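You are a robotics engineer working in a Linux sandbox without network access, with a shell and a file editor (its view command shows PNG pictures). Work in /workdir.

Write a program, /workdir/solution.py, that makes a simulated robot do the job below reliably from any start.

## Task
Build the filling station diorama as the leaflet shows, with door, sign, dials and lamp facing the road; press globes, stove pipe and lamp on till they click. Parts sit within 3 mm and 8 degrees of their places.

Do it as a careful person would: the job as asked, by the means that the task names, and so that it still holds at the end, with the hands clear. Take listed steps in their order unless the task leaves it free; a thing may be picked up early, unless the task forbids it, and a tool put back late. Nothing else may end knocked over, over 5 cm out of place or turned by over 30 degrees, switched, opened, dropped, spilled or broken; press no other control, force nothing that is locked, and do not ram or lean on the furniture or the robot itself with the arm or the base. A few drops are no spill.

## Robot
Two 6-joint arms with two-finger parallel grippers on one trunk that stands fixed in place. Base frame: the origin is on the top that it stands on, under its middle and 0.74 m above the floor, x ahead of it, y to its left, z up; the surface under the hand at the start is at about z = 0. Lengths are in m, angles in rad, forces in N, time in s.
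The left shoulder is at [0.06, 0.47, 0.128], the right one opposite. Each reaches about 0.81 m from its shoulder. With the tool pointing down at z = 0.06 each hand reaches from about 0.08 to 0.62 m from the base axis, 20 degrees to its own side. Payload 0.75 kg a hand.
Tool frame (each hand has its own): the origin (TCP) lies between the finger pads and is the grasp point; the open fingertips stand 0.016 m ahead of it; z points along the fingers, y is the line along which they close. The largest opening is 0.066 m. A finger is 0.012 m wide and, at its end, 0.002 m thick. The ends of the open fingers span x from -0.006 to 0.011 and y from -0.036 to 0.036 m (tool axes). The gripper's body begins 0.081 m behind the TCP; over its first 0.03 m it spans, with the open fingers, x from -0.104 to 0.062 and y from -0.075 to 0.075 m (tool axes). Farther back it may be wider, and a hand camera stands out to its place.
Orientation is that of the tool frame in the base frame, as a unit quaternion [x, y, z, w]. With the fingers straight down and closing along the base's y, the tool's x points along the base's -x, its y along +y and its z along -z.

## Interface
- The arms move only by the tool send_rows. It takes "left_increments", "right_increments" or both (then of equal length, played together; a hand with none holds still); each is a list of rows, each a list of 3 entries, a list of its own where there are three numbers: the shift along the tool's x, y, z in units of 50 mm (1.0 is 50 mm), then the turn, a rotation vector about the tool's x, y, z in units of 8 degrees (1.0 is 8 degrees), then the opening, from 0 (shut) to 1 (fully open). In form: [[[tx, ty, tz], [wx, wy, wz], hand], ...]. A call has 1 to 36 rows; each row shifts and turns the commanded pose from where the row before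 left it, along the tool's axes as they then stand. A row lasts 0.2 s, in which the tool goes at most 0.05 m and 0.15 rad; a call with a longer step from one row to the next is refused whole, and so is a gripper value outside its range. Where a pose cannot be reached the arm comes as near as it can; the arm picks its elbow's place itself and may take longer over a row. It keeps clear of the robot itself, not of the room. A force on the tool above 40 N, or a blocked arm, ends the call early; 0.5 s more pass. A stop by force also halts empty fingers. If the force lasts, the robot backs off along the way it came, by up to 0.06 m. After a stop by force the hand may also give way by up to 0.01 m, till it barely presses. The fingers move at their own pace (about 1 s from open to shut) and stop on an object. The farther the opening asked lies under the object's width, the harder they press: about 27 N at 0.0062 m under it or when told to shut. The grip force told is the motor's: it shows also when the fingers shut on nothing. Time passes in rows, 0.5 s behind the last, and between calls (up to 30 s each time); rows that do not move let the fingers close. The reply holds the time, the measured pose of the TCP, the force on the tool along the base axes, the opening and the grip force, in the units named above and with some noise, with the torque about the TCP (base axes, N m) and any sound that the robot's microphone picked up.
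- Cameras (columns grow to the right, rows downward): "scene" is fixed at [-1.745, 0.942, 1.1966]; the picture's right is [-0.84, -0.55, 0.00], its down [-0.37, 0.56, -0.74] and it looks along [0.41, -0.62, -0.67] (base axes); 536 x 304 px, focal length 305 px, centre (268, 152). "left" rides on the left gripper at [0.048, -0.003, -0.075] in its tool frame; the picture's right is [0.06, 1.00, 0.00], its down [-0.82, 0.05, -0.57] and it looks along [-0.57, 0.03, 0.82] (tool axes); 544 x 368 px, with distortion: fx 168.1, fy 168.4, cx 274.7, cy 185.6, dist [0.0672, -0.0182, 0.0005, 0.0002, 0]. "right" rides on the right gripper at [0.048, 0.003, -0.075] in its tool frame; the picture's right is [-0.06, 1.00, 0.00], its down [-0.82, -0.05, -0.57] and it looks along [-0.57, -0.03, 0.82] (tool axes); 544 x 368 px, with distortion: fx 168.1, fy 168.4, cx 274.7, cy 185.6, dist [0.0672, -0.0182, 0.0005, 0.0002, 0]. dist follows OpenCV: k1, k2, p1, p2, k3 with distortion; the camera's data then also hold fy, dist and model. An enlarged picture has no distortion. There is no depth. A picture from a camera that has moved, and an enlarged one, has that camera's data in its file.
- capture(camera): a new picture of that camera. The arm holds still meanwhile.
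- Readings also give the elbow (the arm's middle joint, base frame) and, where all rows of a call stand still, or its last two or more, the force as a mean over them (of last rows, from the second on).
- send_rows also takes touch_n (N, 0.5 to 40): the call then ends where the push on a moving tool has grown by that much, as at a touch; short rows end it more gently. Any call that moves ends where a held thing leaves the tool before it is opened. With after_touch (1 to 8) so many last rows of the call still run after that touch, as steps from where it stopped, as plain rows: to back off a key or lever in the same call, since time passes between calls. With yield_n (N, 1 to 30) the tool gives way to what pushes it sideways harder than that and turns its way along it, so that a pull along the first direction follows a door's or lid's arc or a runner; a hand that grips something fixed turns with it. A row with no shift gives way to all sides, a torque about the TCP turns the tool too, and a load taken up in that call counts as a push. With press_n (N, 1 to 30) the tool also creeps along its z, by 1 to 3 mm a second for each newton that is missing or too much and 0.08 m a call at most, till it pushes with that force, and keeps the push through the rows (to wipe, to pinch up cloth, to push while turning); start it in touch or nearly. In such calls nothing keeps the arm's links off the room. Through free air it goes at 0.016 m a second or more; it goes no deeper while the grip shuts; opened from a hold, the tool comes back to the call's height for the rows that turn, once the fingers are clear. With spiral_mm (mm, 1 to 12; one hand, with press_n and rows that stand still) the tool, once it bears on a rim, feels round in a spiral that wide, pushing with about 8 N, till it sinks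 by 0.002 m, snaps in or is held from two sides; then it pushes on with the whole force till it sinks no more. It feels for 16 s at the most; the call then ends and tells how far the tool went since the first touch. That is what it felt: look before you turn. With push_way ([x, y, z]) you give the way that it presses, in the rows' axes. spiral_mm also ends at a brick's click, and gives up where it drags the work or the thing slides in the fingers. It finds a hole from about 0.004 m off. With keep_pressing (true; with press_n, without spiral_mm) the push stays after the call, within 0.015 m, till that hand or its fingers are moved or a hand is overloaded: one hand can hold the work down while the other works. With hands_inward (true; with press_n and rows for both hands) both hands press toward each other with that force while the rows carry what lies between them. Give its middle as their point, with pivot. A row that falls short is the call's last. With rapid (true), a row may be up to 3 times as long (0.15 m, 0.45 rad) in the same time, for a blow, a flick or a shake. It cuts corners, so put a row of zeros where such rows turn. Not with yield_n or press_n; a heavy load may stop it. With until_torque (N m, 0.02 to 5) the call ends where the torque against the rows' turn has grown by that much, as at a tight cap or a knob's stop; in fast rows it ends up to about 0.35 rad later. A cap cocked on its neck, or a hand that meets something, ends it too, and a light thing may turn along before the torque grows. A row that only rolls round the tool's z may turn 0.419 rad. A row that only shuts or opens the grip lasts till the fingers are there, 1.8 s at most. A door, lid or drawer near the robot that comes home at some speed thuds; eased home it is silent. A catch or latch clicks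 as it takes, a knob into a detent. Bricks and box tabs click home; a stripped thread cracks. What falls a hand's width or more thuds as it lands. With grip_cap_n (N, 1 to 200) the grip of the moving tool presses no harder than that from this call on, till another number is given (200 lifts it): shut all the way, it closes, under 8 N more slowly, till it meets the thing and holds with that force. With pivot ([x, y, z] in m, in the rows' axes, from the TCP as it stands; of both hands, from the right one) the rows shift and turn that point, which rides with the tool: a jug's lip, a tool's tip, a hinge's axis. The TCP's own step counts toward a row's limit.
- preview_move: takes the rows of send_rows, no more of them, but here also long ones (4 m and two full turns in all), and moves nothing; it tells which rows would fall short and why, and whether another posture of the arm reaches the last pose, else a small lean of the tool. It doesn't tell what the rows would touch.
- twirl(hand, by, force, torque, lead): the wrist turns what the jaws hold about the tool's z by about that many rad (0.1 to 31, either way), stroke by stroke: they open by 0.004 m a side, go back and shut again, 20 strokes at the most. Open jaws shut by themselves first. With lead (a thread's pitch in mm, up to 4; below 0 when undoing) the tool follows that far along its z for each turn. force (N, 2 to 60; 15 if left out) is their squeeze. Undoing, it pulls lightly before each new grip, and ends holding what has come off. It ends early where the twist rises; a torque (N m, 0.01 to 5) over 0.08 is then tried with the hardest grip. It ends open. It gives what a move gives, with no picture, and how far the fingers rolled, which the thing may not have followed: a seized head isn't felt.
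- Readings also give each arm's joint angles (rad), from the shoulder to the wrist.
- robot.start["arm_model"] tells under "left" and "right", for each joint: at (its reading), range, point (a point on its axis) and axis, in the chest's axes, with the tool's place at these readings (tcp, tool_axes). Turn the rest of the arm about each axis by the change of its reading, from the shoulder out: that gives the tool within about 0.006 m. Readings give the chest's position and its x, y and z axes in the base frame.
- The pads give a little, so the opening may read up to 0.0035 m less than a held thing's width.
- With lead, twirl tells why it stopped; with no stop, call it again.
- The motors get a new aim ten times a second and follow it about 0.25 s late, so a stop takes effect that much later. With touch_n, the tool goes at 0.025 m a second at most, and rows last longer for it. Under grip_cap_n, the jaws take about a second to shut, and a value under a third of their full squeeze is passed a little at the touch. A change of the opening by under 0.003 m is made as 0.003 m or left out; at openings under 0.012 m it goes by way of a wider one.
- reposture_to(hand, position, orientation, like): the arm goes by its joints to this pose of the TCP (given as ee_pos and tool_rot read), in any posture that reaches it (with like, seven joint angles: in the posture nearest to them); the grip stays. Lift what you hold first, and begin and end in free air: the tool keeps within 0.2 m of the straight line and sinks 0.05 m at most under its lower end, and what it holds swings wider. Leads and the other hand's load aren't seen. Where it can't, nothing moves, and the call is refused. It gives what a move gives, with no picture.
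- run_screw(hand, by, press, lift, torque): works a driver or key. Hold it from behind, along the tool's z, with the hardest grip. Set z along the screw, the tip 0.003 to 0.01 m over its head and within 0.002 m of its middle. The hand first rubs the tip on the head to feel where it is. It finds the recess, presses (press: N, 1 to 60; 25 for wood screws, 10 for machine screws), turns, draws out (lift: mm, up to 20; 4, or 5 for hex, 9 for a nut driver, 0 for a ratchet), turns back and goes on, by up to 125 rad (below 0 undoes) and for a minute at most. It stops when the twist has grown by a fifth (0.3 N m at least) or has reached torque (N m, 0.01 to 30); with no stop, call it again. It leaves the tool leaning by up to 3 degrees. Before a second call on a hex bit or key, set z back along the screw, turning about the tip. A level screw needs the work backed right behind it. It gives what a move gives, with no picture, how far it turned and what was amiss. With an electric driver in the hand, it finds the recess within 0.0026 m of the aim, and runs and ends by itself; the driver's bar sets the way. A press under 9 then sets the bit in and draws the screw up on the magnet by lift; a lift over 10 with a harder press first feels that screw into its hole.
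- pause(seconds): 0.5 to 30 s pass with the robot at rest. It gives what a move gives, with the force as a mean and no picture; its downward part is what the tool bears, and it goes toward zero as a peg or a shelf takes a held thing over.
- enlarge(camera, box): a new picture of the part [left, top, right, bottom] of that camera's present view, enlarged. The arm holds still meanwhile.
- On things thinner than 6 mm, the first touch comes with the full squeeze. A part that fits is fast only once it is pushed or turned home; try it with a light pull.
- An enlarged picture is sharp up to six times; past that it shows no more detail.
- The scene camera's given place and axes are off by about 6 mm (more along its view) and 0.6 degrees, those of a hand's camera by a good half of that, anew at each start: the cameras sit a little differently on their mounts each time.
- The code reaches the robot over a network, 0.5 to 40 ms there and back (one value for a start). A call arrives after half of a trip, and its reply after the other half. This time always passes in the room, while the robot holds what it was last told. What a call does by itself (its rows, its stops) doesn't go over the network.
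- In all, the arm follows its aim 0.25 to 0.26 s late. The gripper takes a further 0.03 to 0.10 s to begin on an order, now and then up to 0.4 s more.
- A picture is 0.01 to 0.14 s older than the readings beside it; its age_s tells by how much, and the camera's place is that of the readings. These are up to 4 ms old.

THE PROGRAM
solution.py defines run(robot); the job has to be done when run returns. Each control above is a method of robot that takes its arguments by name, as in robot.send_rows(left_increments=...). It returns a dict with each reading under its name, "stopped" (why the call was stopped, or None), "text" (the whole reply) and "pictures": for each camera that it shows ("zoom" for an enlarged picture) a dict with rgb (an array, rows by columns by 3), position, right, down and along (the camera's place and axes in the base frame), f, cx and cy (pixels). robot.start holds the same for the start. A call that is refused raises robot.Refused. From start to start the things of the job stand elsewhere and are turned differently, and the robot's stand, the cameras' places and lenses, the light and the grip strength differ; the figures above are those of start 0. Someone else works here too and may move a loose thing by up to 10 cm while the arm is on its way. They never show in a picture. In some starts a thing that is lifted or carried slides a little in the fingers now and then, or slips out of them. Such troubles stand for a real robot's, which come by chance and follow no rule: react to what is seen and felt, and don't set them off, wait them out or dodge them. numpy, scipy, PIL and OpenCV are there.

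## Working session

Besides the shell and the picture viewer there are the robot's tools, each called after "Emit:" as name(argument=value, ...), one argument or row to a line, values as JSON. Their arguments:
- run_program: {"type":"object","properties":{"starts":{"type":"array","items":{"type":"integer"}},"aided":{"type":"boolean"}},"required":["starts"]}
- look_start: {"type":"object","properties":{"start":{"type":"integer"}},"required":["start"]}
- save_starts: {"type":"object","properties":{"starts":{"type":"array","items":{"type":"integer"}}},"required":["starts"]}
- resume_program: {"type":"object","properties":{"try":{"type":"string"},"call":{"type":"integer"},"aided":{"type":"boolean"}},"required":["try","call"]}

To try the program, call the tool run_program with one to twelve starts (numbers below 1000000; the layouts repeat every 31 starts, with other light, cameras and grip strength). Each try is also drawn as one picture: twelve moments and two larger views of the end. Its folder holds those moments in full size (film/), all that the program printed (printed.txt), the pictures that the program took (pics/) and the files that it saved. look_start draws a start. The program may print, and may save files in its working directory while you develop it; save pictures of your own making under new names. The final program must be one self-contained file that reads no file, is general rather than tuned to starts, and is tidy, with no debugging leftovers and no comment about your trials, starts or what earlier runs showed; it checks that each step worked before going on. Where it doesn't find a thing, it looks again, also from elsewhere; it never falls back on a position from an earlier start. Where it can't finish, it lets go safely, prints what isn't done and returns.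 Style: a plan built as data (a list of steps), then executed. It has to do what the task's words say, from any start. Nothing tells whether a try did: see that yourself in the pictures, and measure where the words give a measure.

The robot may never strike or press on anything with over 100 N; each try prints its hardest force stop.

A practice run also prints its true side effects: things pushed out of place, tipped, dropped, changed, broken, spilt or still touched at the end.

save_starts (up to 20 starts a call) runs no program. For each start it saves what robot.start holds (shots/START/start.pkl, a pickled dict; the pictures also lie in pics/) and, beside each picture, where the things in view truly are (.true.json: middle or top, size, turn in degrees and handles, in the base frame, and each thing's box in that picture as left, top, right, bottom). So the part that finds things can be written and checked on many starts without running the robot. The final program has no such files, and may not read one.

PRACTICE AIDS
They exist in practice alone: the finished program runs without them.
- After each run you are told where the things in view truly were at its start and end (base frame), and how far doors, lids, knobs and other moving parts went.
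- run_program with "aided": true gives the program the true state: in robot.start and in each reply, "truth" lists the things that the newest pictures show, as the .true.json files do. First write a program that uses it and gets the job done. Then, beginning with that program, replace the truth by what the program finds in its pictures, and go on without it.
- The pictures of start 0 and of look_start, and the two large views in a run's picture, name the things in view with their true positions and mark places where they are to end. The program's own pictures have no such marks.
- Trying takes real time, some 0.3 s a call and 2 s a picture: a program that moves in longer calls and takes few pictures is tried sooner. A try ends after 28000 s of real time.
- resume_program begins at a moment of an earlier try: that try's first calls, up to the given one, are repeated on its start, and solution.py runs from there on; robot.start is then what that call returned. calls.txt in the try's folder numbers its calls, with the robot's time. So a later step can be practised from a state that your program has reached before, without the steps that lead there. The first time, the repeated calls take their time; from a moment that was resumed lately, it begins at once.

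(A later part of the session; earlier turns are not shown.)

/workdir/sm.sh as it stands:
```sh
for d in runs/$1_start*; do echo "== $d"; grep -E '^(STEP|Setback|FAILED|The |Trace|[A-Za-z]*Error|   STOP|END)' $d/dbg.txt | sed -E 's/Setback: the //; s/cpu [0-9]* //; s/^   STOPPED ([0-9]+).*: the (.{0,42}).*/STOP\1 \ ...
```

Emit:
run_program(
  starts=[68,65,62,63,66,67,38,40,41,43],
)

```text
start 68: the program ran to its end; ended at 1287 s after 796 calls; force stops 0; side effects: none; picture: runs/026_start68/film.png
truly, at the start (base frame, m): shop counter middle [0.45, 0.315, 0.024], turned 90.0 degrees; brick back wall middle [0.477, 0.311, 0.047], turned -90.0 degrees; brick side wall middle [0.405, 0.336, 0.047], turned -90.0 degrees; brick side wall middle [0.333, 0.336, 0.047], turned -90.0 degrees; shop front middle [0.345, 0.216, 0.047], turned 0.0 degrees; flat roof middle [0.457, -0.259, 0.02], turned -88.0 degrees; garage sign middle [0.477, 0.201, 0.024], turned -90.0 degrees; pump island middle [0.322, -0.284, 0.019], turned -169.0 degrees; red petrol pump middle [0.217, -0.143, 0.04], turned 27.0 degrees; yellow petrol pump middle [0.17, -0.267, 0.011], turned 153.0 degrees; oil drum middle [0.432, -0.359, 0.025], turned -77.0 degrees; picket fence middle [0.247, 0.196, 0.029], turned -90.0 degrees; stove pipe middle [0.55, -0.316, 0.008], turned 49.0 degrees; pump globe middle [0.304, 0.187, 0.018], turned -72.0 degrees; street lamp middle [0.323, -0.413, 0.009], turned -96.0 degrees; diorama base middle [0.375, -0.009, 0.059], turned -90.0 degrees
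truly, at the end (base frame, m): brick side wall middle [0.416, 0.107, 0.063], turned 180.0 degrees; brick side wall middle [0.416, 0.007, 0.063], turned -180.0 degrees; shop front middle [0.385, 0.056, 0.063], turned -90.0 degrees; flat roof middle [0.416, 0.056, 0.112], turned -90.0 degrees; garage sign middle [0.386, 0.055, 0.125], turned -90.0 degrees; pump island middle [0.329, -0.064, 0.035], turned -90.0 degrees; red petrol pump middle [0.329, -0.04, 0.067], turned -90.0 degrees; yellow petrol pump middle [0.329, -0.086, 0.067], turned -90.0 degrees; oil drum middle [0.421, -0.041, 0.041], turned 115.0 degrees; picket fence middle [0.451, -0.089, 0.045], turned -90.0 degrees; stove pipe middle [0.437, 0.016, 0.129], turned -149.0 degrees; pump globe middle [0.329, -0.086, 0.104], turned -123.0 degrees; pump globe middle [0.329, -0.04, 0.104], turned 91.0 degrees; street lamp middle [0.387, -0.127, 0.078], turned -90.0 degrees
missing []

start 65: the program ran to its end; ended at 1138 s after 686 calls; force stops 0; side effects: none; picture: runs/026_start65/film.png
truly, at the start (base frame, m): shop counter middle [0.225, 0.351, 0.024], turned -94.0 degrees; brick back wall middle [0.427, 0.311, 0.047], turned -90.0 degrees; brick side wall middle [0.355, 0.336, 0.047], turned -90.0 degrees; brick side wall middle [0.283, 0.336, 0.047], turned -90.0 degrees; shop front middle [0.295, 0.216, 0.047], turned 0.0 degrees; flat roof middle [0.407, -0.259, 0.02], turned -88.0 degrees; garage sign middle [0.427, 0.201, 0.024], turned -90.0 degrees; pump island middle [0.31, -0.254, 0.019], turned 86.0 degrees; yellow petrol pump middle [0.202, -0.063, 0.04], turned 83.0 degrees; oil drum middle [0.199, -0.39, 0.025], turned -80.0 degrees; picket fence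 middle [0.197, 0.196, 0.029], turned -90.0 degrees; stove pipe middle [0.453, -0.42, 0.008], turned -65.0 degrees; pump globe middle [0.27, 0.167, 0.018], turned 106.0 degrees; street lamp middle [0.326, -0.403, 0.013], turned -85.0 degrees; diorama base middle [0.325, -0.009, 0.059], turned -90.0 degrees; blue project board middle [0.315, -0.009, 0.01], turned -90.0 degrees
truly, at the end (base frame, m): shop counter middle [0.369, 0.056, 0.04], turned -90.0 degrees; brick side wall middle [0.366, 0.006, 0.063], turned -180.0 degrees; brick side wall middle [0.367, 0.106, 0.063], turned 0.0 degrees; shop front middle [0.336, 0.056, 0.063], turned -90.0 degrees; flat roof middle [0.367, 0.056, 0.112], turned -90.0 degrees; garage sign middle [0.336, 0.055, 0.125], turned -90.0 degrees; pump island middle [0.279, -0.064, 0.035], turned 90.0 degrees; red petrol pump middle [0.28, -0.041, 0.067], turned -90.0 degrees; yellow petrol pump middle [0.28, -0.087, 0.067], turned -90.0 degrees; oil drum middle [0.371, -0.041, 0.041], turned 173.0 degrees; picket fence middle [0.402, -0.088, 0.045], turned -90.0 degrees; stove pipe middle [0.387, 0.016, 0.129], turned -55.0 degrees; pump globe middle [0.28, -0.041, 0.104], turned 74.0 degrees; pump globe middle [0.28, -0.087, 0.104], turned 81.0 degrees; street lamp middle [0.337, -0.127, 0.078], turned -90.0 degrees
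missing []

start 62: the program ran to its end; ended at 134 s after 104 calls; force stops 0; side effects: none; picture: runs/026_start62/film.png
truly, at the start (base frame, m): shop counter middle [0.271, 0.322, 0.024], turned -171.0 degrees; brick back wall middle [0.477, 0.261, 0.047], turned -90.0 degrees; brick side wall middle [0.405, 0.286, 0.047], turned -90.0 degrees; brick side wall middle [0.333, 0.286, 0.047], turned -90.0 degrees; shop front middle [0.345, 0.166, 0.047], turned 0.0 degrees; flat roof middle [0.475, -0.284, 0.02], turned 96.0 degrees; garage sign middle [0.477, 0.151, 0.024], turned -90.0 degrees; pump island middle [0.36, -0.304, 0.019], turned 86.0 degrees; red petrol pump middle [0.162, -0.326, 0.009], turned 96.0 degrees; yellow petrol pump middle [0.249, -0.313, 0.04], turned 29.0 degrees; oil drum middle [0.267, -0.358, 0.025], turned -119.0 degrees; picket fence middle [0.247, 0.146, 0.029], turned -90.0 degrees; stove pipe middle [0.325, -0.413, 0.017], turned 108.0 degrees; pump globe middle [0.336, 0.199, 0.018], turned 69.0 degrees; pump globe middle [0.26, -0.005, 0.018], turned -153.0 degrees; street lamp middle [0.22, -0.412, 0.013], turned -174.0 degrees
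truly, at the end (base frame, m): shop counter middle [0.271, 0.322, 0.024], turned -171.0 degrees; brick back wall middle [0.477, 0.261, 0.047], turned -90.0 degrees; brick side wall middle [0.405, 0.286, 0.047], turned -90.0 degrees; brick side wall middle [0.333, 0.286, 0.047], turned -90.0 degrees; shop front middle [0.345, 0.166, 0.047], turned 0.0 degrees; flat roof middle [0.475, -0.284, 0.02], turned 96.0 degrees; garage sign middle [0.477, 0.151, 0.024], turned -90.0 degrees; pump island middle [0.36, -0.304, 0.019], turned 86.0 degrees; red petrol pump middle [0.162, -0.326, 0.009], turned 96.0 degrees; yellow petrol pump middle [0.249, -0.313, 0.04], turned 29.0 degrees; oil drum middle [0.267, -0.358, 0.025], turned -119.0 degrees; picket fence middle [0.247, 0.146, 0.029], turned -90.0 degrees; stove pipe middle [0.325, -0.413, 0.017], turned 108.0 degrees; pump globe middle [0.336, 0.199, 0.018], turned 69.0 degrees; pump globe middle [0.26, -0.005, 0.018], turned -153.0 degrees; street lamp middle [0.22, -0.412, 0.013], turned -174.0 degrees
missing ['counter', 'left side wall', 'right side wall', 'back wall', 'shop front', 'roof', 'stove pipe', 'sign', 'oil drum', 'fence', 'pump island', 'red pump', 'yellow pump', 'lamp', "red pump's globe", "yellow pump's globe"]

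start 63: the program ran to its end; ended at 1255 s after 819 calls; force stops 0; side effects: none; picture: runs/026_start63/film.png
truly, at the start (base frame, m): shop counter middle [0.199, 0.306, 0.021], turned -158.0 degrees; brick back wall middle [0.477, 0.311, 0.047], turned -90.0 degrees; brick side wall middle [0.405, 0.336, 0.047], turned -90.0 degrees; brick side wall middle [0.333, 0.336, 0.047], turned -90.0 degrees; shop front middle [0.345, 0.216, 0.047], turned 0.0 degrees; flat roof middle [0.458, -0.288, 0.02], turned 75.0 degrees; garage sign middle [0.477, 0.201, 0.024], turned -90.0 degrees; pump island middle [0.328, -0.232, 0.019], turned -83.0 degrees; red petrol pump middle [0.181, -0.257, 0.009], turned 121.0 degrees; yellow petrol pump middle [0.261, -0.178, 0.04], turned 101.0 degrees; oil drum middle [0.276, -0.438, 0.011], turned -176.0 degrees; picket fence middle [0.247, 0.196, 0.029], turned -90.0 degrees; stove pipe middle [0.254, -0.338, 0.017], turned -9.0 degrees; pump globe middle [0.193, 0.257, 0.009], turned 61.0 degrees; pump globe middle [0.189, -0.2, 0.009], turned 23.0 degrees; street lamp middle [0.391, -0.403, 0.014], turned -89.0 degrees
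truly, at the end (base frame, m): brick side wall middle [0.416, 0.106, 0.063], turned 180.0 degrees; brick side wall middle [0.416, 0.006, 0.063], turned -180.0 degrees; shop front middle [0.385, 0.056, 0.063], turned -90.0 degrees; flat roof middle [0.416, 0.056, 0.112], turned -91.0 degrees; garage sign middle [0.385, 0.057, 0.125], turned -91.0 degrees; pump island middle [0.329, -0.063, 0.035], turned 90.0 degrees; red petrol pump middle [0.329, -0.04, 0.067], turned -90.0 degrees; yellow petrol pump middle [0.329, -0.086, 0.067], turned -90.0 degrees; oil drum middle [0.42, -0.041, 0.041], turned -49.0 degrees; picket fence middle [0.45, -0.089, 0.045], turned -90.0 degrees; stove pipe middle [0.435, 0.016, 0.129], turned -180.0 degrees; pump globe middle [0.329, -0.04, 0.104], turned -95.0 degrees; pump globe middle [0.329, -0.086, 0.104], turned -21.0 degrees; street lamp middle [0.386, -0.127, 0.078], turned -90.0 degrees
missing []

start 66: the program ran to its end; ended at 1185 s after 715 calls; force stops 0; side effects: none; picture: runs/026_start66/film.png
truly, at the start (base frame, m): shop counter middle [0.229, 0.295, 0.024], turned 176.0 degrees; brick back wall middle [0.477, 0.311, 0.047], turned -90.0 degrees; brick side wall middle [0.405, 0.336, 0.047], turned -90.0 degrees; brick side wall middle [0.333, 0.336, 0.047], turned -90.0 degrees; shop front middle [0.345, 0.216, 0.047], turned 0.0 degrees; flat roof middle [0.457, -0.259, 0.02], turned -88.0 degrees; garage sign middle [0.477, 0.201, 0.024], turned -90.0 degrees; pump island middle [0.344, -0.243, 0.019], turned 106.0 degrees; red petrol pump middle [0.178, -0.077, 0.009], turned -86.0 degrees; yellow petrol pump middle [0.261, -0.265, 0.04], turned 75.0 degrees; oil drum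 middle [0.329, -0.437, 0.012], turned -174.0 degrees; picket fence middle [0.247, 0.196, 0.029], turned -90.0 degrees; stove pipe middle [0.44, -0.406, 0.013], turned 165.0 degrees; pump globe middle [0.233, -0.151, 0.018], turned 100.0 degrees; pump globe middle [0.242, -0.105, 0.018], turned -50.0 degrees; street lamp middle [0.264, -0.404, 0.014], turned 0.0 degrees
truly, at the end (base frame, m): brick side wall middle [0.417, 0.006, 0.063], turned 180.0 degrees; shop front middle [0.385, 0.056, 0.063], turned -90.0 degrees; flat roof middle [0.416, 0.057, 0.112], turned -90.0 degrees; garage sign middle [0.384, 0.057, 0.125], turned -90.0 degrees; pump island middle [0.329, -0.063, 0.035], turned -90.0 degrees; red petrol pump middle [0.33, -0.04, 0.067], turned -90.0 degrees; yellow petrol pump middle [0.329, -0.086, 0.067], turned -90.0 degrees; oil drum middle [0.421, -0.041, 0.041], turned 93.0 degrees; picket fence middle [0.451, -0.089, 0.045], turned -90.0 degrees; stove pipe middle [0.436, 0.017, 0.129], turned 111.0 degrees; pump globe middle [0.329, -0.086, 0.104], turned 85.0 degrees; pump globe middle [0.33, -0.04, 0.104], turned 104.0 degrees; street lamp middle [0.387, -0.127, 0.078], turned -90.0 degrees
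missing []

start 67: the program ran to its end; ended at 1201 s after 740 calls; force stops 0; side effects: none; picture: runs/026_start67/film.png
truly, at the start (base frame, m): shop counter middle [0.319, 0.256, 0.024], turned 100.0 degrees; brick back wall middle [0.427, 0.211, 0.047], turned -90.0 degrees; brick side wall middle [0.355, 0.236, 0.047], turned -90.0 degrees; brick side wall middle [0.283, 0.236, 0.047], turned -90.0 degrees; shop front middle [0.295, 0.116, 0.047], turned 0.0 degrees; flat roof middle [0.407, -0.359, 0.02], turned -88.0 degrees; garage sign middle [0.427, 0.101, 0.024], turned -90.0 degrees; pump island middle [0.291, -0.316, 0.019], turned 126.0 degrees; red petrol pump middle [0.192, -0.155, 0.04], turned -116.0 degrees; oil drum middle [0.239, -0.489, 0.025], turned 36.0 degrees; picket fence middle [0.197, 0.096, 0.029], turned -90.0 degrees; stove pipe middle [0.33, -0.47, 0.017], turned 37.0 degrees; street lamp middle [0.463, -0.454, 0.013], turned 49.0 degrees; diorama base middle [0.325, -0.109, 0.059], turned -90.0 degrees; blue project board middle [0.315, -0.109, 0.01], turned -90.0 degrees; diorama leaflet middle [0.59, -0.095, 0.133], turned -92.0 degrees
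truly, at the end (base frame, m): brick side wall middle [0.366, -0.094, 0.063], turned 0.0 degrees; brick side wall middle [0.366, 0.006, 0.063], turned 179.0 degrees; shop front middle [0.335, -0.044, 0.063], turned -90.0 degrees; flat roof middle [0.366, -0.043, 0.112], turned -90.0 degrees; garage sign middle [0.334, -0.043, 0.125], turned -90.0 degrees; pump island middle [0.279, -0.164, 0.035], turned 90.0 degrees; red petrol pump middle [0.279, -0.141, 0.067], turned -90.0 degrees; yellow petrol pump middle [0.279, -0.187, 0.067], turned -90.0 degrees; oil drum middle [0.371, -0.141, 0.041], turned -70.0 degrees; picket fence middle [0.401, -0.189, 0.045], turned -90.0 degrees; stove pipe middle [0.386, -0.083, 0.129], turned 164.0 degrees; pump globe middle [0.279, -0.187, 0.104], turned 76.0 degrees; pump globe middle [0.279, -0.141, 0.104], turned 46.0 degrees; street lamp middle [0.337, -0.227, 0.078], turned -87.0 degrees; diorama base middle [0.325, -0.109, 0.059], turned -90.0 degrees; blue project board middle [0.315, -0.109, 0.01], turned -90.0 degrees
missing []

start 38: the program ran to its end; ended at 1126 s after 726 calls; force stops 0; side effects: none; picture: runs/026_start38/film.png
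truly, at the start (base frame, m): shop counter middle [0.185, 0.345, 0.01], turned 129.0 degrees; brick back wall middle [0.477, 0.311, 0.047], turned -90.0 degrees; brick side wall middle [0.405, 0.336, 0.047], turned -90.0 degrees; brick side wall middle [0.333, 0.336, 0.047], turned -90.0 degrees; shop front middle [0.345, 0.216, 0.047], turned 0.0 degrees; flat roof middle [0.457, -0.259, 0.02], turned -88.0 degrees; garage sign middle [0.477, 0.201, 0.024], turned -90.0 degrees; pump island middle [0.357, -0.282, 0.019], turned -87.0 degrees; red petrol pump middle [0.301, -0.187, 0.04], turned -138.0 degrees; yellow petrol pump middle [0.235, -0.289, 0.04], turned 10.0 degrees; oil drum middle [0.284, -0.333, 0.025], turned -117.0 degrees; picket fence middle [0.247, 0.196, 0.029], turned -90.0 degrees; pump globe middle [0.241, -0.087, 0.018], turned 35.0 degrees; street lamp middle [0.345, -0.386, 0.017], turned -89.0 degrees; diorama base middle [0.375, -0.009, 0.059], turned -90.0 degrees; blue project board middle [0.365, -0.009, 0.01], turned -90.0 degrees
truly, at the end (base frame, m): shop counter middle [0.419, 0.056, 0.04], turned -90.0 degrees; brick side wall middle [0.416, 0.006, 0.063], turned -180.0 degrees; brick side wall middle [0.416, 0.106, 0.063], turned 0.0 degrees; shop front middle [0.385, 0.056, 0.063], turned -90.0 degrees; flat roof middle [0.417, 0.056, 0.112], turned -90.0 degrees; garage sign middle [0.386, 0.055, 0.125], turned -91.0 degrees; pump island middle [0.329, -0.064, 0.035], turned 90.0 degrees; red petrol pump middle [0.329, -0.041, 0.067], turned -90.0 degrees; yellow petrol pump middle [0.329, -0.087, 0.067], turned -91.0 degrees; oil drum middle [0.421, -0.041, 0.041], turned 78.0 degrees; picket fence middle [0.451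, -0.089, 0.045], turned -90.0 degrees; stove pipe middle [0.437, 0.016, 0.129], turned -179.0 degrees; pump globe middle [0.329, -0.041, 0.104], turned 109.0 degrees; pump globe middle [0.329, -0.087, 0.104], turned 99.0 degrees; street lamp middle [0.387, -0.127, 0.078], turned -91.0 degrees
missing []

start 40: the program ran to its end; ended at 1037 s after 683 calls; force stops 0; side effects: none; picture: runs/026_start40/film.png
truly, at the start (base frame, m): shop counter middle [0.177, 0.346, 0.024], turned -4.0 degrees; brick back wall middle [0.427, 0.311, 0.047], turned -90.0 degrees; brick side wall middle [0.355, 0.336, 0.047], turned -90.0 degrees; brick side wall middle [0.283, 0.336, 0.047], turned -90.0 degrees; shop front middle [0.295, 0.216, 0.047], turned 0.0 degrees; flat roof middle [0.407, -0.259, 0.02], turned -88.0 degrees; garage sign middle [0.427, 0.201, 0.024], turned -90.0 degrees; pump island middle [0.31, -0.254, 0.019], turned 86.0 degrees; oil drum middle [0.256, -0.389, 0.025], turned 89.0 degrees; picket fence middle [0.197, 0.196, 0.029], turned -90.0 degrees; stove pipe middle [0.44, -0.386, 0.017], turned -134.0 degrees; pump globe middle [0.231, 0.187, 0.018], turned -29.0 degrees; street lamp middle [0.37, -0.403, 0.013], turned -31.0 degrees; diorama base middle [0.325, -0.009, 0.059], turned -90.0 degrees; blue project board middle [0.315, -0.009, 0.01], turned -90.0 degrees; diorama leaflet middle [0.583, -0.011, 0.133], turned -90.0 degrees
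truly, at the end (base frame, m): shop counter middle [0.369, 0.056, 0.04], turned -90.0 degrees; brick back wall middle [0.397, 0.056, 0.063], turned 90.0 degrees; brick side wall middle [0.366, 0.106, 0.063], turned 0.0 degrees; brick side wall middle [0.366, 0.006, 0.063], turned 179.0 degrees; shop front middle [0.335, 0.056, 0.063], turned -90.0 degrees; flat roof middle [0.367, 0.056, 0.112], turned -90.0 degrees; garage sign middle [0.336, 0.056, 0.125], turned -90.0 degrees; pump island middle [0.279, -0.064, 0.035], turned 90.0 degrees; red petrol pump middle [0.28, -0.041, 0.067], turned -90.0 degrees; yellow petrol pump middle [0.28, -0.086, 0.067], turned -90.0 degrees; oil drum middle [0.371, -0.041, 0.041], turned -62.0 degrees; picket fence middle [0.401, -0.089, 0.045], turned -90.0 degrees; stove pipe middle [0.387, 0.016, 0.129], turned 55.0 degrees; pump globe middle [0.28, -0.041, 0.104], turned 62.0 degrees; pump globe middle [0.28, -0.086, 0.104], turned 108.0 degrees; street lamp middle [0.337, -0.127, 0.078], turned -90.0 degrees
missing []

start 41: the program ran to its end; ended at 1072 s after 652 calls; force stops 0; side effects: none; picture: runs/026_start41/film.png
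truly, at the start (base frame, m): shop counter middle [0.201, 0.233, 0.021], turned -43.0 degrees; brick back wall middle [0.477, 0.261, 0.047], turned -90.0 degrees; brick side wall middle [0.405, 0.286, 0.047], turned -90.0 degrees; brick side wall middle [0.333, 0.286, 0.047], turned -90.0 degrees; shop front middle [0.345, 0.166, 0.047], turned 0.0 degrees; flat roof middle [0.457, -0.309, 0.02], turned -88.0 degrees; garage sign middle [0.477, 0.151, 0.024], turned -90.0 degrees; pump island middle [0.247, -0.272, 0.019], turned -91.0 degrees; red petrol pump middle [0.231, -0.19, 0.04], turned -36.0 degrees; yellow petrol pump middle [0.296, -0.262, 0.04], turned 154.0 degrees; oil drum middle [0.282, -0.475, 0.011], turned 0.0 degrees; picket fence middle [0.247, 0.146, 0.029], turned -90.0 degrees; stove pipe middle [0.25, -0.399, 0.017], turned -88.0 degrees; pump globe middle [0.28, 0.21, 0.018], turned 95.0 degrees; pump globe middle [0.38, -0.306, 0.018], turned 1.0 degrees; street lamp middle [0.327, -0.403, 0.017], turned -99.0 degrees
truly, at the end (base frame, m): shop counter middle [0.419, 0.006, 0.04], turned 90.0 degrees; brick back wall middle [0.447, 0.006, 0.063], turned 90.0 degrees; brick side wall middle [0.417, 0.056, 0.063], turned 180.0 degrees; brick side wall middle [0.416, -0.044, 0.063], turned 0.0 degrees; shop front middle [0.386, 0.006, 0.063], turned -90.0 degrees; flat roof middle [0.417, 0.007, 0.112], turned -90.0 degrees; garage sign middle [0.386, 0.006, 0.125], turned -90.0 degrees; pump island middle [0.329, -0.114, 0.035], turned -90.0 degrees; red petrol pump middle [0.329, -0.091, 0.067], turned -90.0 degrees; yellow petrol pump middle [0.329, -0.137, 0.067], turned -90.0 degrees; oil drum middle [0.421, -0.091, 0.041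], turned -165.0 degrees; picket fence middle [0.451, -0.139, 0.045], turned -90.0 degrees; stove pipe middle [0.437, -0.033, 0.129], turned -178.0 degrees; pump globe middle [0.329, -0.091, 0.104], turned 60.0 degrees; pump globe middle [0.329, -0.137, 0.104], turned -153.0 degrees; street lamp middle [0.387, -0.177, 0.078], turned -90.0 degrees
missing []

start 43: the program ran to its end; ended at 1051 s after 679 calls; force stops 0; side effects: none; picture: runs/026_start43/film.png
truly, at the start (base frame, m): shop counter middle [0.19, 0.335, 0.01], turned 123.0 degrees; brick back wall middle [0.477, 0.311, 0.047], turned -90.0 degrees; brick side wall middle [0.405, 0.336, 0.047], turned -90.0 degrees; brick side wall middle [0.333, 0.336, 0.047], turned -90.0 degrees; shop front middle [0.345, 0.216, 0.047], turned 0.0 degrees; flat roof middle [0.457, -0.259, 0.02], turned -88.0 degrees; garage sign middle [0.477, 0.201, 0.024], turned -90.0 degrees; pump island middle [0.36, -0.254, 0.019], turned 86.0 degrees; red petrol pump middle [0.246, -0.126, 0.04], turned 33.0 degrees; oil drum middle [0.335, -0.369, 0.025], turned 12.0 degrees; picket fence middle [0.247, 0.196, 0.029], turned -90.0 degrees; stove pipe middle [0.467, -0.351, 0.017], turned 84.0 degrees; pump globe middle [0.193, 0.105, 0.009], turned 77.0 degrees; pump globe middle [0.278, -0.241, 0.018], turned 36.0 degrees; street lamp middle [0.234, -0.362, 0.017], turned -81.0 degrees; diorama base middle [0.375, -0.009, 0.059], turned -90.0 degrees
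truly, at the end (base frame, m): brick side wall middle [0.416, 0.106, 0.063], turned 180.0 degrees; brick side wall middle [0.416, 0.006, 0.063], turned -180.0 degrees; shop front middle [0.385, 0.056, 0.063], turned -90.0 degrees; flat roof middle [0.416, 0.056, 0.112], turned -90.0 degrees; garage sign middle [0.385, 0.055, 0.125], turned -90.0 degrees; pump island middle [0.329, -0.064, 0.035], turned 90.0 degrees; red petrol pump middle [0.329, -0.041, 0.067], turned -90.0 degrees; yellow petrol pump middle [0.329, -0.087, 0.067], turned -90.0 degrees; oil drum middle [0.421, -0.041, 0.041], turned -146.0 degrees; picket fence middle [0.451, -0.089, 0.045], turned -90.0 degrees; stove pipe middle [0.436, 0.016, 0.129], turned -177.0 degrees; pump globe middle [0.329, -0.087, 0.104], turned 125.0 degrees; pump globe middle [0.329, -0.041, 0.104], turned -121.0 degrees; street lamp middle [0.387, -0.127, 0.078], turned -90.0 degrees
missing []
```

```bash
cd /workdir && cat runs/026_start62/printed.txt | tail -20; tail -30 runs/026_start62/dbg.txt | cut -c1-220; bash sm.sh 026
```

```text
missing ['counter', 'left side wall', 'right side wall', 'back wall', 'shop front', 'roof', 'stove pipe', 'sign', 'oil drum', 'fence', 'pump island', 'red pump', 'yellow pump', 'lamp', "red pump's globe", "yellow pump's globe"]
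  search 37 fence [249. 147.  29.] up1.0 e0.47 c0.27
  seek 37 t36 fence 0.60 [249. 147.  29.]
  search 37 stove pipe [ 326. -412.   17.] up0.0 e0.85 c0.50 | [295. -89.  33.] up0.0 e0.22 c-0.09 | [413. 281.  27.] up1.0 e0.10 c-0.11
  seek 37 t36 stove pipe 1.10 [ 326. -412.   17.]
  search 37 red pump's globe [339. 200.  18.] up0.2 e0.72 c0.59 | [261.  -4.  18.] up0.2 e0.56 c0.50 | [ 559. -298.    9.] up0.2 e0.40 c0.03 | [ 200. -403.    9.] up0.2 e0.35 c0.02 | [ 587. -306.    9.] up0.2 e0.25 c0.08
  seek 37 t36 red pump's globe 1.01 [339. 200.  18.]
  search 37 yellow pump's globe [261.  -4.  18.] up0.2 e0.56 c0.50 | [ 559. -298.    9.] up0.2 e0.40 c0.03 | [ 200. -403.    9.] up0.2 e0.35 c0.02 | [ 587. -306.    9.] up0.2 e0.25 c0.08 | [ 199. -344.    9.] up0.2 e0.26
  seek 37 t36 yellow pump's globe 0.81 [261.  -4.  18.]
  search 73 shop front [347. 167.  47.] up1.0 e0.37 c0.14 | [ 230. -419.   47.] up1.0 e0.12 c-0.25 | [226. 145.  47.] up1.0 e0.02 c-0.47
  weigh shop front 0.54 -> 0.54 
  weigh shop front 0.67 -> 1.20 
  seek 73 t100 shop front 0.44 [347. 167.  47.]
Traceback (most recent call last):
  File "solution.py", line 2740, in run
    take_stock(room,set_out(room)); VERBOSE[0]=1
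    ~~~~~~~~~~^^^^^^^^^^^^^^^^^^^^
  File "solution.py", line 1967, in take_stock
    views = [*views, *scan(room, inward)]
                      ~~~~^^^^^^^^^^^^^^
  File "solution.py", line 1919, in scan
    views += overlook(room, arm, frame(leaning(0, tilt * DEG, 0)[0], [x, y, 0.19]))
             ~~~~~~~~^^^^^^^^^^^^^^^^^^^^^^^^^^^^^^^^^^^^^^^^^^^^^^^^^^^^^^^^^^^^^^
  File "solution.py", line 1904, in overlook
    room.travel(arm, pose)
    ~~~~~~~~~~~^^^^^^^^^^^
  File "solution.py", line 1776, in travel
    raise Setback(f"the {arm.hand} arm has no room where it is to go")
<run_path>.Setback: the right arm has no room where it is to go

END 104 t134 cpu 55 {'send_rows': [30, 57.215553522109985], 'capture': [28, 17.930830478668213], 'enlarge': [46, 22.510807037353516]}
== runs/026_start38
 680 yellow pump's globe|END 726 {'send_rows': [497, 739.1930847167969], 'capture': [|

== runs/026_start40
 644 yellow pump's globe|END 683 {'send_rows': [484, 712.3538885116577], 'capture': [|

== runs/026_start41
 613 yellow pump's globe|END 652 {'send_rows': [446, 716.4732427597046], 'capture': [|

== runs/026_start43
 639 yellow pump's globe|END 679 {'send_rows': [474, 724.378312587738], 'capture': [2|

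== runs/026_start62
Traceback (most recent call last):|END 104 {'send_rows': [30, 57.215553522109985], 'capture': [|

== runs/026_start63
 623 lamp|lamp does not go in.
 779 yellow pump's globe|END 819 {'send_rows': [572, 829.8932466506958], 'capture': [|

== runs/026_start65
 641 yellow pump's globe|END 686 {'send_rows': [479, 739.0827534198761], 'capture': [|

== runs/026_start66
 673 yellow pump's globe|END 715 {'send_rows': [502, 750.711189031601], 'capture': [2|

== runs/026_start67
 462 fence|fingers do not get round the fence.
 704 yellow pump's globe|END 740 {'send_rows': [526, 792.2886707782745], 'capture': [|

== runs/026_start68
 721 yellow pump's globe|END 796 {'send_rows': [532, 812.177835226059], 'capture': [4|
```

```bash
cd /workdir && cat src/60_survey.py src/80_job.py src/90_plan.py src/58_parts.py
```

```text
# ---------------------------------------------------------------- finding the base and the parts

TABLE_AREA = np.array([[0.08, -0.58], [0.62, 0.55]])
CLEAR_FIND = 0.44
LOOSE_DOUBT = spread(2 * MM, 5.0)


def station_kind():
    """The board with the base on it, for telling roughly where both are."""
    top = 9 + 16
    return Kind(Model([box(390, 150, (0, 9), "mat"), box(140, (-80, 100), (9, top), "paving"),
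                       decal("+z", top, (138, (-79, -60)), "road"), decal("+z", top, ((-113, -17), (21, 82)), "floor"),
                       decal("+z", top, ((-1, 138), (38, 99)), "grass")]), [UPRIGHT], 1)


def find_station(room, views):
    """Finds board and base in the first views; from then on the arms are measured against the board."""
    points, normals, paints, _ = skin(station_kind().model, 900)
    points, paints = points[normals[:, 2] > 0.9], paints[normals[:, 2] > 0.9]
    kinds, which, counts = np.unique(paints, return_inverse=True, return_counts=True)
    weights = (counts ** -0.5)[which]
    clues = [Clues(view, [room.table]) for view in views]
    maps = [cv2.blur(np.stack([likeness(c.tones, k) - 0.25 for k in kinds], -1), (3, 3)) for c in clues]
    rng = np.random.default_rng(0)
    places = rng.uniform([0.2, -0.3, -np.pi], [0.55, 0.3, np.pi], (6000, 3))
    for jitter in (1.0, 0.6, 0.3, 0.15, 0.07, 0.0):
        poses = frame(Rotation.from_euler("z", places[:, 2:]).as_matrix(), np.c_[places[:, :2], 0 * places[:, 0]])
        values = 0
        for c, evidence in zip(clues, maps):
            v, u, seen = c.look_up(apply(poses, points))
            values = values + (evidence[v, u, which] * seen) @ weights
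        keep = np.argsort(-values)[:20]
        places = np.repeat(places[keep], 40, 0) + rng.normal(size=(800, 3)) * jitter * [0.025, 0.025, 0.15]
    pose = poses[keep[0]] @ shift(z=9 * MM)
    room.board.put(None, pose, spread([0.02, 0.02, 0], [0, 0, 4]))
    room.base.put(room.board, pose @ shift(y=0.01), spread([3 * MM, 3 * MM, 0.1 * MM], [0.05, 0.05, 1]))
    for view in views:
        room.observe(view, room.board, [room.base], noise=spread(1.5 * MM, 0.5))


def set_out(room):
    """Finds board and base in the first pictures, and returns those."""
    views = [room.view(arm, arm.lens) for arm in room.arms.values()]
    for view in views:
        room.calibrate(view)
    find_station(room, views)
    for view in views:
        view.balance(room.bodies())
        room.orient(view)
    room.board.put(None, room.board.pose, np.zeros((6, 6)))
    for arm in room.arms.values():
        arm.loosen_mount()
    room.bounds = [Body(keep_out_model(), room.board.pose), Body(trunk_model(), np.eye(4))]
    return views


def overlook(room, arm, pose):
    """The whole view from a pose, and enlargements of the ground before the fingers."""
    room.travel(arm, pose)
    room.look(arm)
    views = []
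    for half in ([0, 0, 290, 196], [254, 0, 544, 196]):
        views.append(room.enlarge(arm, half))
        room.orient(views[-1])
    return views


def scan(room, inward):
    """Views of the whole table: each hand's camera sees its half, strip by strip."""
    views, middle = [], room.board.middle
    for arm in room.arms.values():
        y = middle[1] + np.sign(SHOULDER[arm.hand][1]) * (0.27 - inward)
        for x, tilt in ((middle[0] + 0.06, 6), (middle[0] + 0.11, 16), (middle[0] - 0.02, 0), (0.19, 0)):
            views += overlook(room, arm, frame(leaning(0, tilt * DEG, 0)[0], [x, y, 0.19]))
        room.park(arm)
        views.append(room.look(arm))
    return views


def lay(room, part, pose, doubt=(1.5 * MM, 3.0)):
    """Notes that a part lies loose at a pose."""
    shifts, turns = doubt
    part.put(room.board, pose, spread([shifts, shifts, 0.6 * MM], [1.0, 1.0, turns]) * (4 if part.kind.ball else 1))
    part.found, part.placed = True, False
    part.rack = Body(part.kind.rack, pose) if part.kind.racked else None


def setting(room, part):
    """What to look for of a loose part, the bodies round it, and the ground that it may lie on."""
    kind = part.kind.in_rack if part.kind.racked else part.kind
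    return kind, room.bodies([part, part.rack]) + room.bounds, Relief([room.board, room.base])


def twins(room, part):
    return [p for p in room.parts if p.step.kind == part.kind.twin and not p.placed]


def area_round(point, reach):
    return point[:2] + np.array([[-reach], [reach]])


def seek(room, part, views, area):
    """Looks for a part in some views, within an area. Places where it was sought in vain count less."""
    part.found, part.rack, part.odds = False, None, 0.0
    kind, known, ground = setting(room, part)
    clues = [Clues(view, known) for view in views]
    finds = search(kind, clues, known, ground, area, 3 + 5 * kind.ball + len(part.refuted))
    merits = [f.merit - 0.25 * sum(norm(apply(f.pose, part.centre) - place) < 0.015 for place in part.refuted) for f in finds]
    part.merit = max(merits, default=0.0)
    if part.merit > 0.3:
        lay(room, part, finds[np.argmax(merits)].pose)
        for c in best_clues(part.model, part.pose, clues, 5 * bool(part.kind.printed)):
            part.weigh(by_sides(part.kind, examine(kind, part.pose, c, known, ground).pose, c.view, known))


def take_stock(room, views=()):
    """Scans the table, from other places if need be, till every loose part has shown clearly."""
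    for inward in (0.0, 0.1, -0.07):
        unsure = [p for p in room.parts if not p.placed and not (p.found and p.merit > CLEAR_FIND)]
        unsure += [twin for p in unsure for twin in twins(room, p) if twin not in unsure]
        if unsure:
            views = [*views, *scan(room, inward)]
        for part in unsure:
            part.found, part.rack = False, None
        for part in sorted(unsure, key=lambda p: list(KINDS).index(p.step.kind)):
            seek(room, part, views, TABLE_AREA)


def look_for(room, part):
    """Looks for a part round the place where it last was, then all over the table."""
    if part.parent:
        place = part.middle
        arm = min(room.arms.values(), key=lambda a: norm(SHOULDER[a.hand] - place))
        way = place - SHOULDER[arm.hand]
        room.make_way(arm)
        views, arm.asked = [], WIDEST
        for swerve in (-0.5, 0.5):
            rots = leaning(np.arctan2(way[1], way[0]) + swerve, np.array([25, 10, -10]) * DEG, 0)
            poses = [frame(rot, np.r_[place[:2], height] + back * rot[:, 0])
                     for rot, back in zip(rots, (0.06, 0.02, -0.04)) for height in (0.17, 0.23)]
            for pose in room.vantage(arm, poses, part, LOOSE_DOUBT):
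                views += overlook(room, arm, pose)
        if views:
            seek(room, part, views, area_round(place, 0.14))
    if part.merit <= CLEAR_FIND or not part.found:
        take_stock(room)
    return part.found


# ---------------------------------------------------------------- carrying out a step

def lift_free(room, part):
    """Lifts a held part straight up till there is room all round it."""
    arm, lifts = part.move.arm, np.arange(0.015, 0.11, 0.005)
    spare = room.relief().room(apply(part.pose, skin(part.model)[0]) + lifts[:, None, None] * Z).min(1)
    arm.glide(shift(z=lifts[np.argmax(spare >= 7 * MM)]) @ arm.pose, 0.01)


def recover(room, part):
    """Brings hand and part to a state from which the step can go on."""
    move = part.move
    if move is None:
        return
    arm = move.arm
    move.failures += 1
    if arm.held and holds(arm):
        if move.failures > 1:
            move.goal, move.final = move.origin, False
            shun(room, part)
        lift_free(room, part)
        return
    if arm.held:
        part.put(room.board, part.pose, np.zeros((6, 6)))
        arm.held, part.found, part.rack = None, False, None
    else:
        shun(room, part)
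    part.move = None
    arm.grip(max(arm.asked, grasps_of(part.kind).openings[move.number]))
    arm.glide(arm.pose @ shift(z=-0.03), 0.012)


def install(room, part):
    """Brings one part to its seat, by way of other places and grasps if need be."""
    setbacks = 0
    while not part.placed and setbacks < 7:
        try:
            if not isinstance(part.parent, Arm):
                if not part.found and not look_for(room, part):
                    print(f"The {part.name} is nowhere to be seen.")
                    return
                pick(room, part)
            (insert if part.move.final else set_down)(room, part)
            setbacks += 0.5
        except Setback as setback:
            print(f"Setback: {setback}.")
            setbacks += 1
            with suppress(Setback):
                recover(room, part)


def stand_clear(room):
    """Puts back what a hand still holds, and takes both hands away."""
    for arm in room.arms.values():
        if arm.held:
            arm.held.move.goal = arm.held.move.origin
            with suppress(Setback):
                set_down(room, arm.held)
    for arm in room.arms.values():
        with suppress(Setback):
            room.park(arm)


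# ---------------------------------------------------------------- the job, in the leaflet's order

PLAN = [
    Step("counter", "counter", "base", (-65.05, 44.1, 16.1), 8),
    Step("left side wall", "side", "base", (-115.2, 41.3, 16.1), 75, turn=90),
    Step("right side wall", "side", "base", (-15.0, 41.3, 16.1), 75, turn=90),
    Step("back wall", "back", "base", (-65.1, 72.35, 16.1), 75),
    Step("shop front", "front", "base", (-65.1, 10.3, 16.1), 75),
    Step("roof", "roof", "base", (-65.1, 41.3, 92.1), 7),
    Step("stove pipe", "pipe", "roof", (40.0, 20.05, 9.1), 8, clicks=True),
    Step("sign", "sign", "roof", (0, -30.85, 9.1), 7.7),
    Step("oil drum", "drum", "base", (31.95, 46.2, 16.1), 8),
    Step("fence", "fence", "base", (80.1, 75.4, 16.1), 9),
    Step("pump island", "island", "base", (55.05, -45.9, 16.1), 8),
    Step("red pump", "red pump", "pump island", (-23, 0, 10.8), 9),
    Step("yellow pump", "yellow pump", "pump island", (23, 0, 10.8), 9),
    Step("lamp", "lamp", "base", (118.0, 21.75, 16.1), 9, clicks=True),
    Step("red pump's globe", "globe", "red pump", (0, 0, 53.8), 7, clicks=True),
    Step("yellow pump's globe", "globe", "yellow pump", (0, 0, 53.8), 7, clicks=True),
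]


def run(robot):
    room = Room(robot)
    for step in PLAN:
        room.parts.append(Part(room, step))
    try:
        take_stock(room, set_out(room))
        for part in room.parts:
            install(room, part)
            if not part.placed:
                break
    except Setback as setback:
        print(f"Setback: {setback}.")
    stand_clear(room)
    missing = [part.name for part in room.parts if not part.placed]
    print(f"Not done: {', '.join(missing)}." if missing else "The filling station is built.")


@dataclass(frozen=True)
class Step:
    """One part's place on its host: position (mm), turn (degrees), and how far it slides down onto it (mm)."""
    name: str
    kind: str
    host: str
    at: tuple
    depth: float
    turn: float = 0.0
    clicks: bool = False


def lose(part, reason):
    part.found, part.rack = False, None
    raise Setback(f"the {part.name} {reason}")


class Part(Thing):
    def __init__(self, room, step):
        self.step, self.name, self.kind = step, step.name, KINDS[step.kind]
        super().__init__(room.belief, self.kind.model)
        self.host = next((p for p in room.parts if p.name == step.host), room.base)
        self.found, self.placed, self.rack, self.move = False, False, None, None
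        self.merit, self.odds, self.mishaps, self.refuted = 0.0, 0.0, 0.0, []

    def weigh(self, evidence):
        """Adds to the odds against the part's being reversed. Tells whether the belief had to be reversed."""
        wrong, self.odds = self.odds + evidence < 0, abs(self.odds + evidence)
        if wrong:
            self.local = self.local @ self.kind.reverse
        return wrong

    @property
    def rise(self):
        """How far the part has to be lifted to be free."""
        return max(self.step.depth * MM * (self.parent is self.host) + 0.012, 0.025)

    @property
    def grip(self):
        """The tool's pose for the grasp that was chosen."""
        return self.pose @ self.move.skew @ self.move.grasp

    @property
    def seat(self):
        return self.host.pose @ shift(*np.array(self.step.at) * MM) @ turn(Z, self.step.turn * DEG)
```

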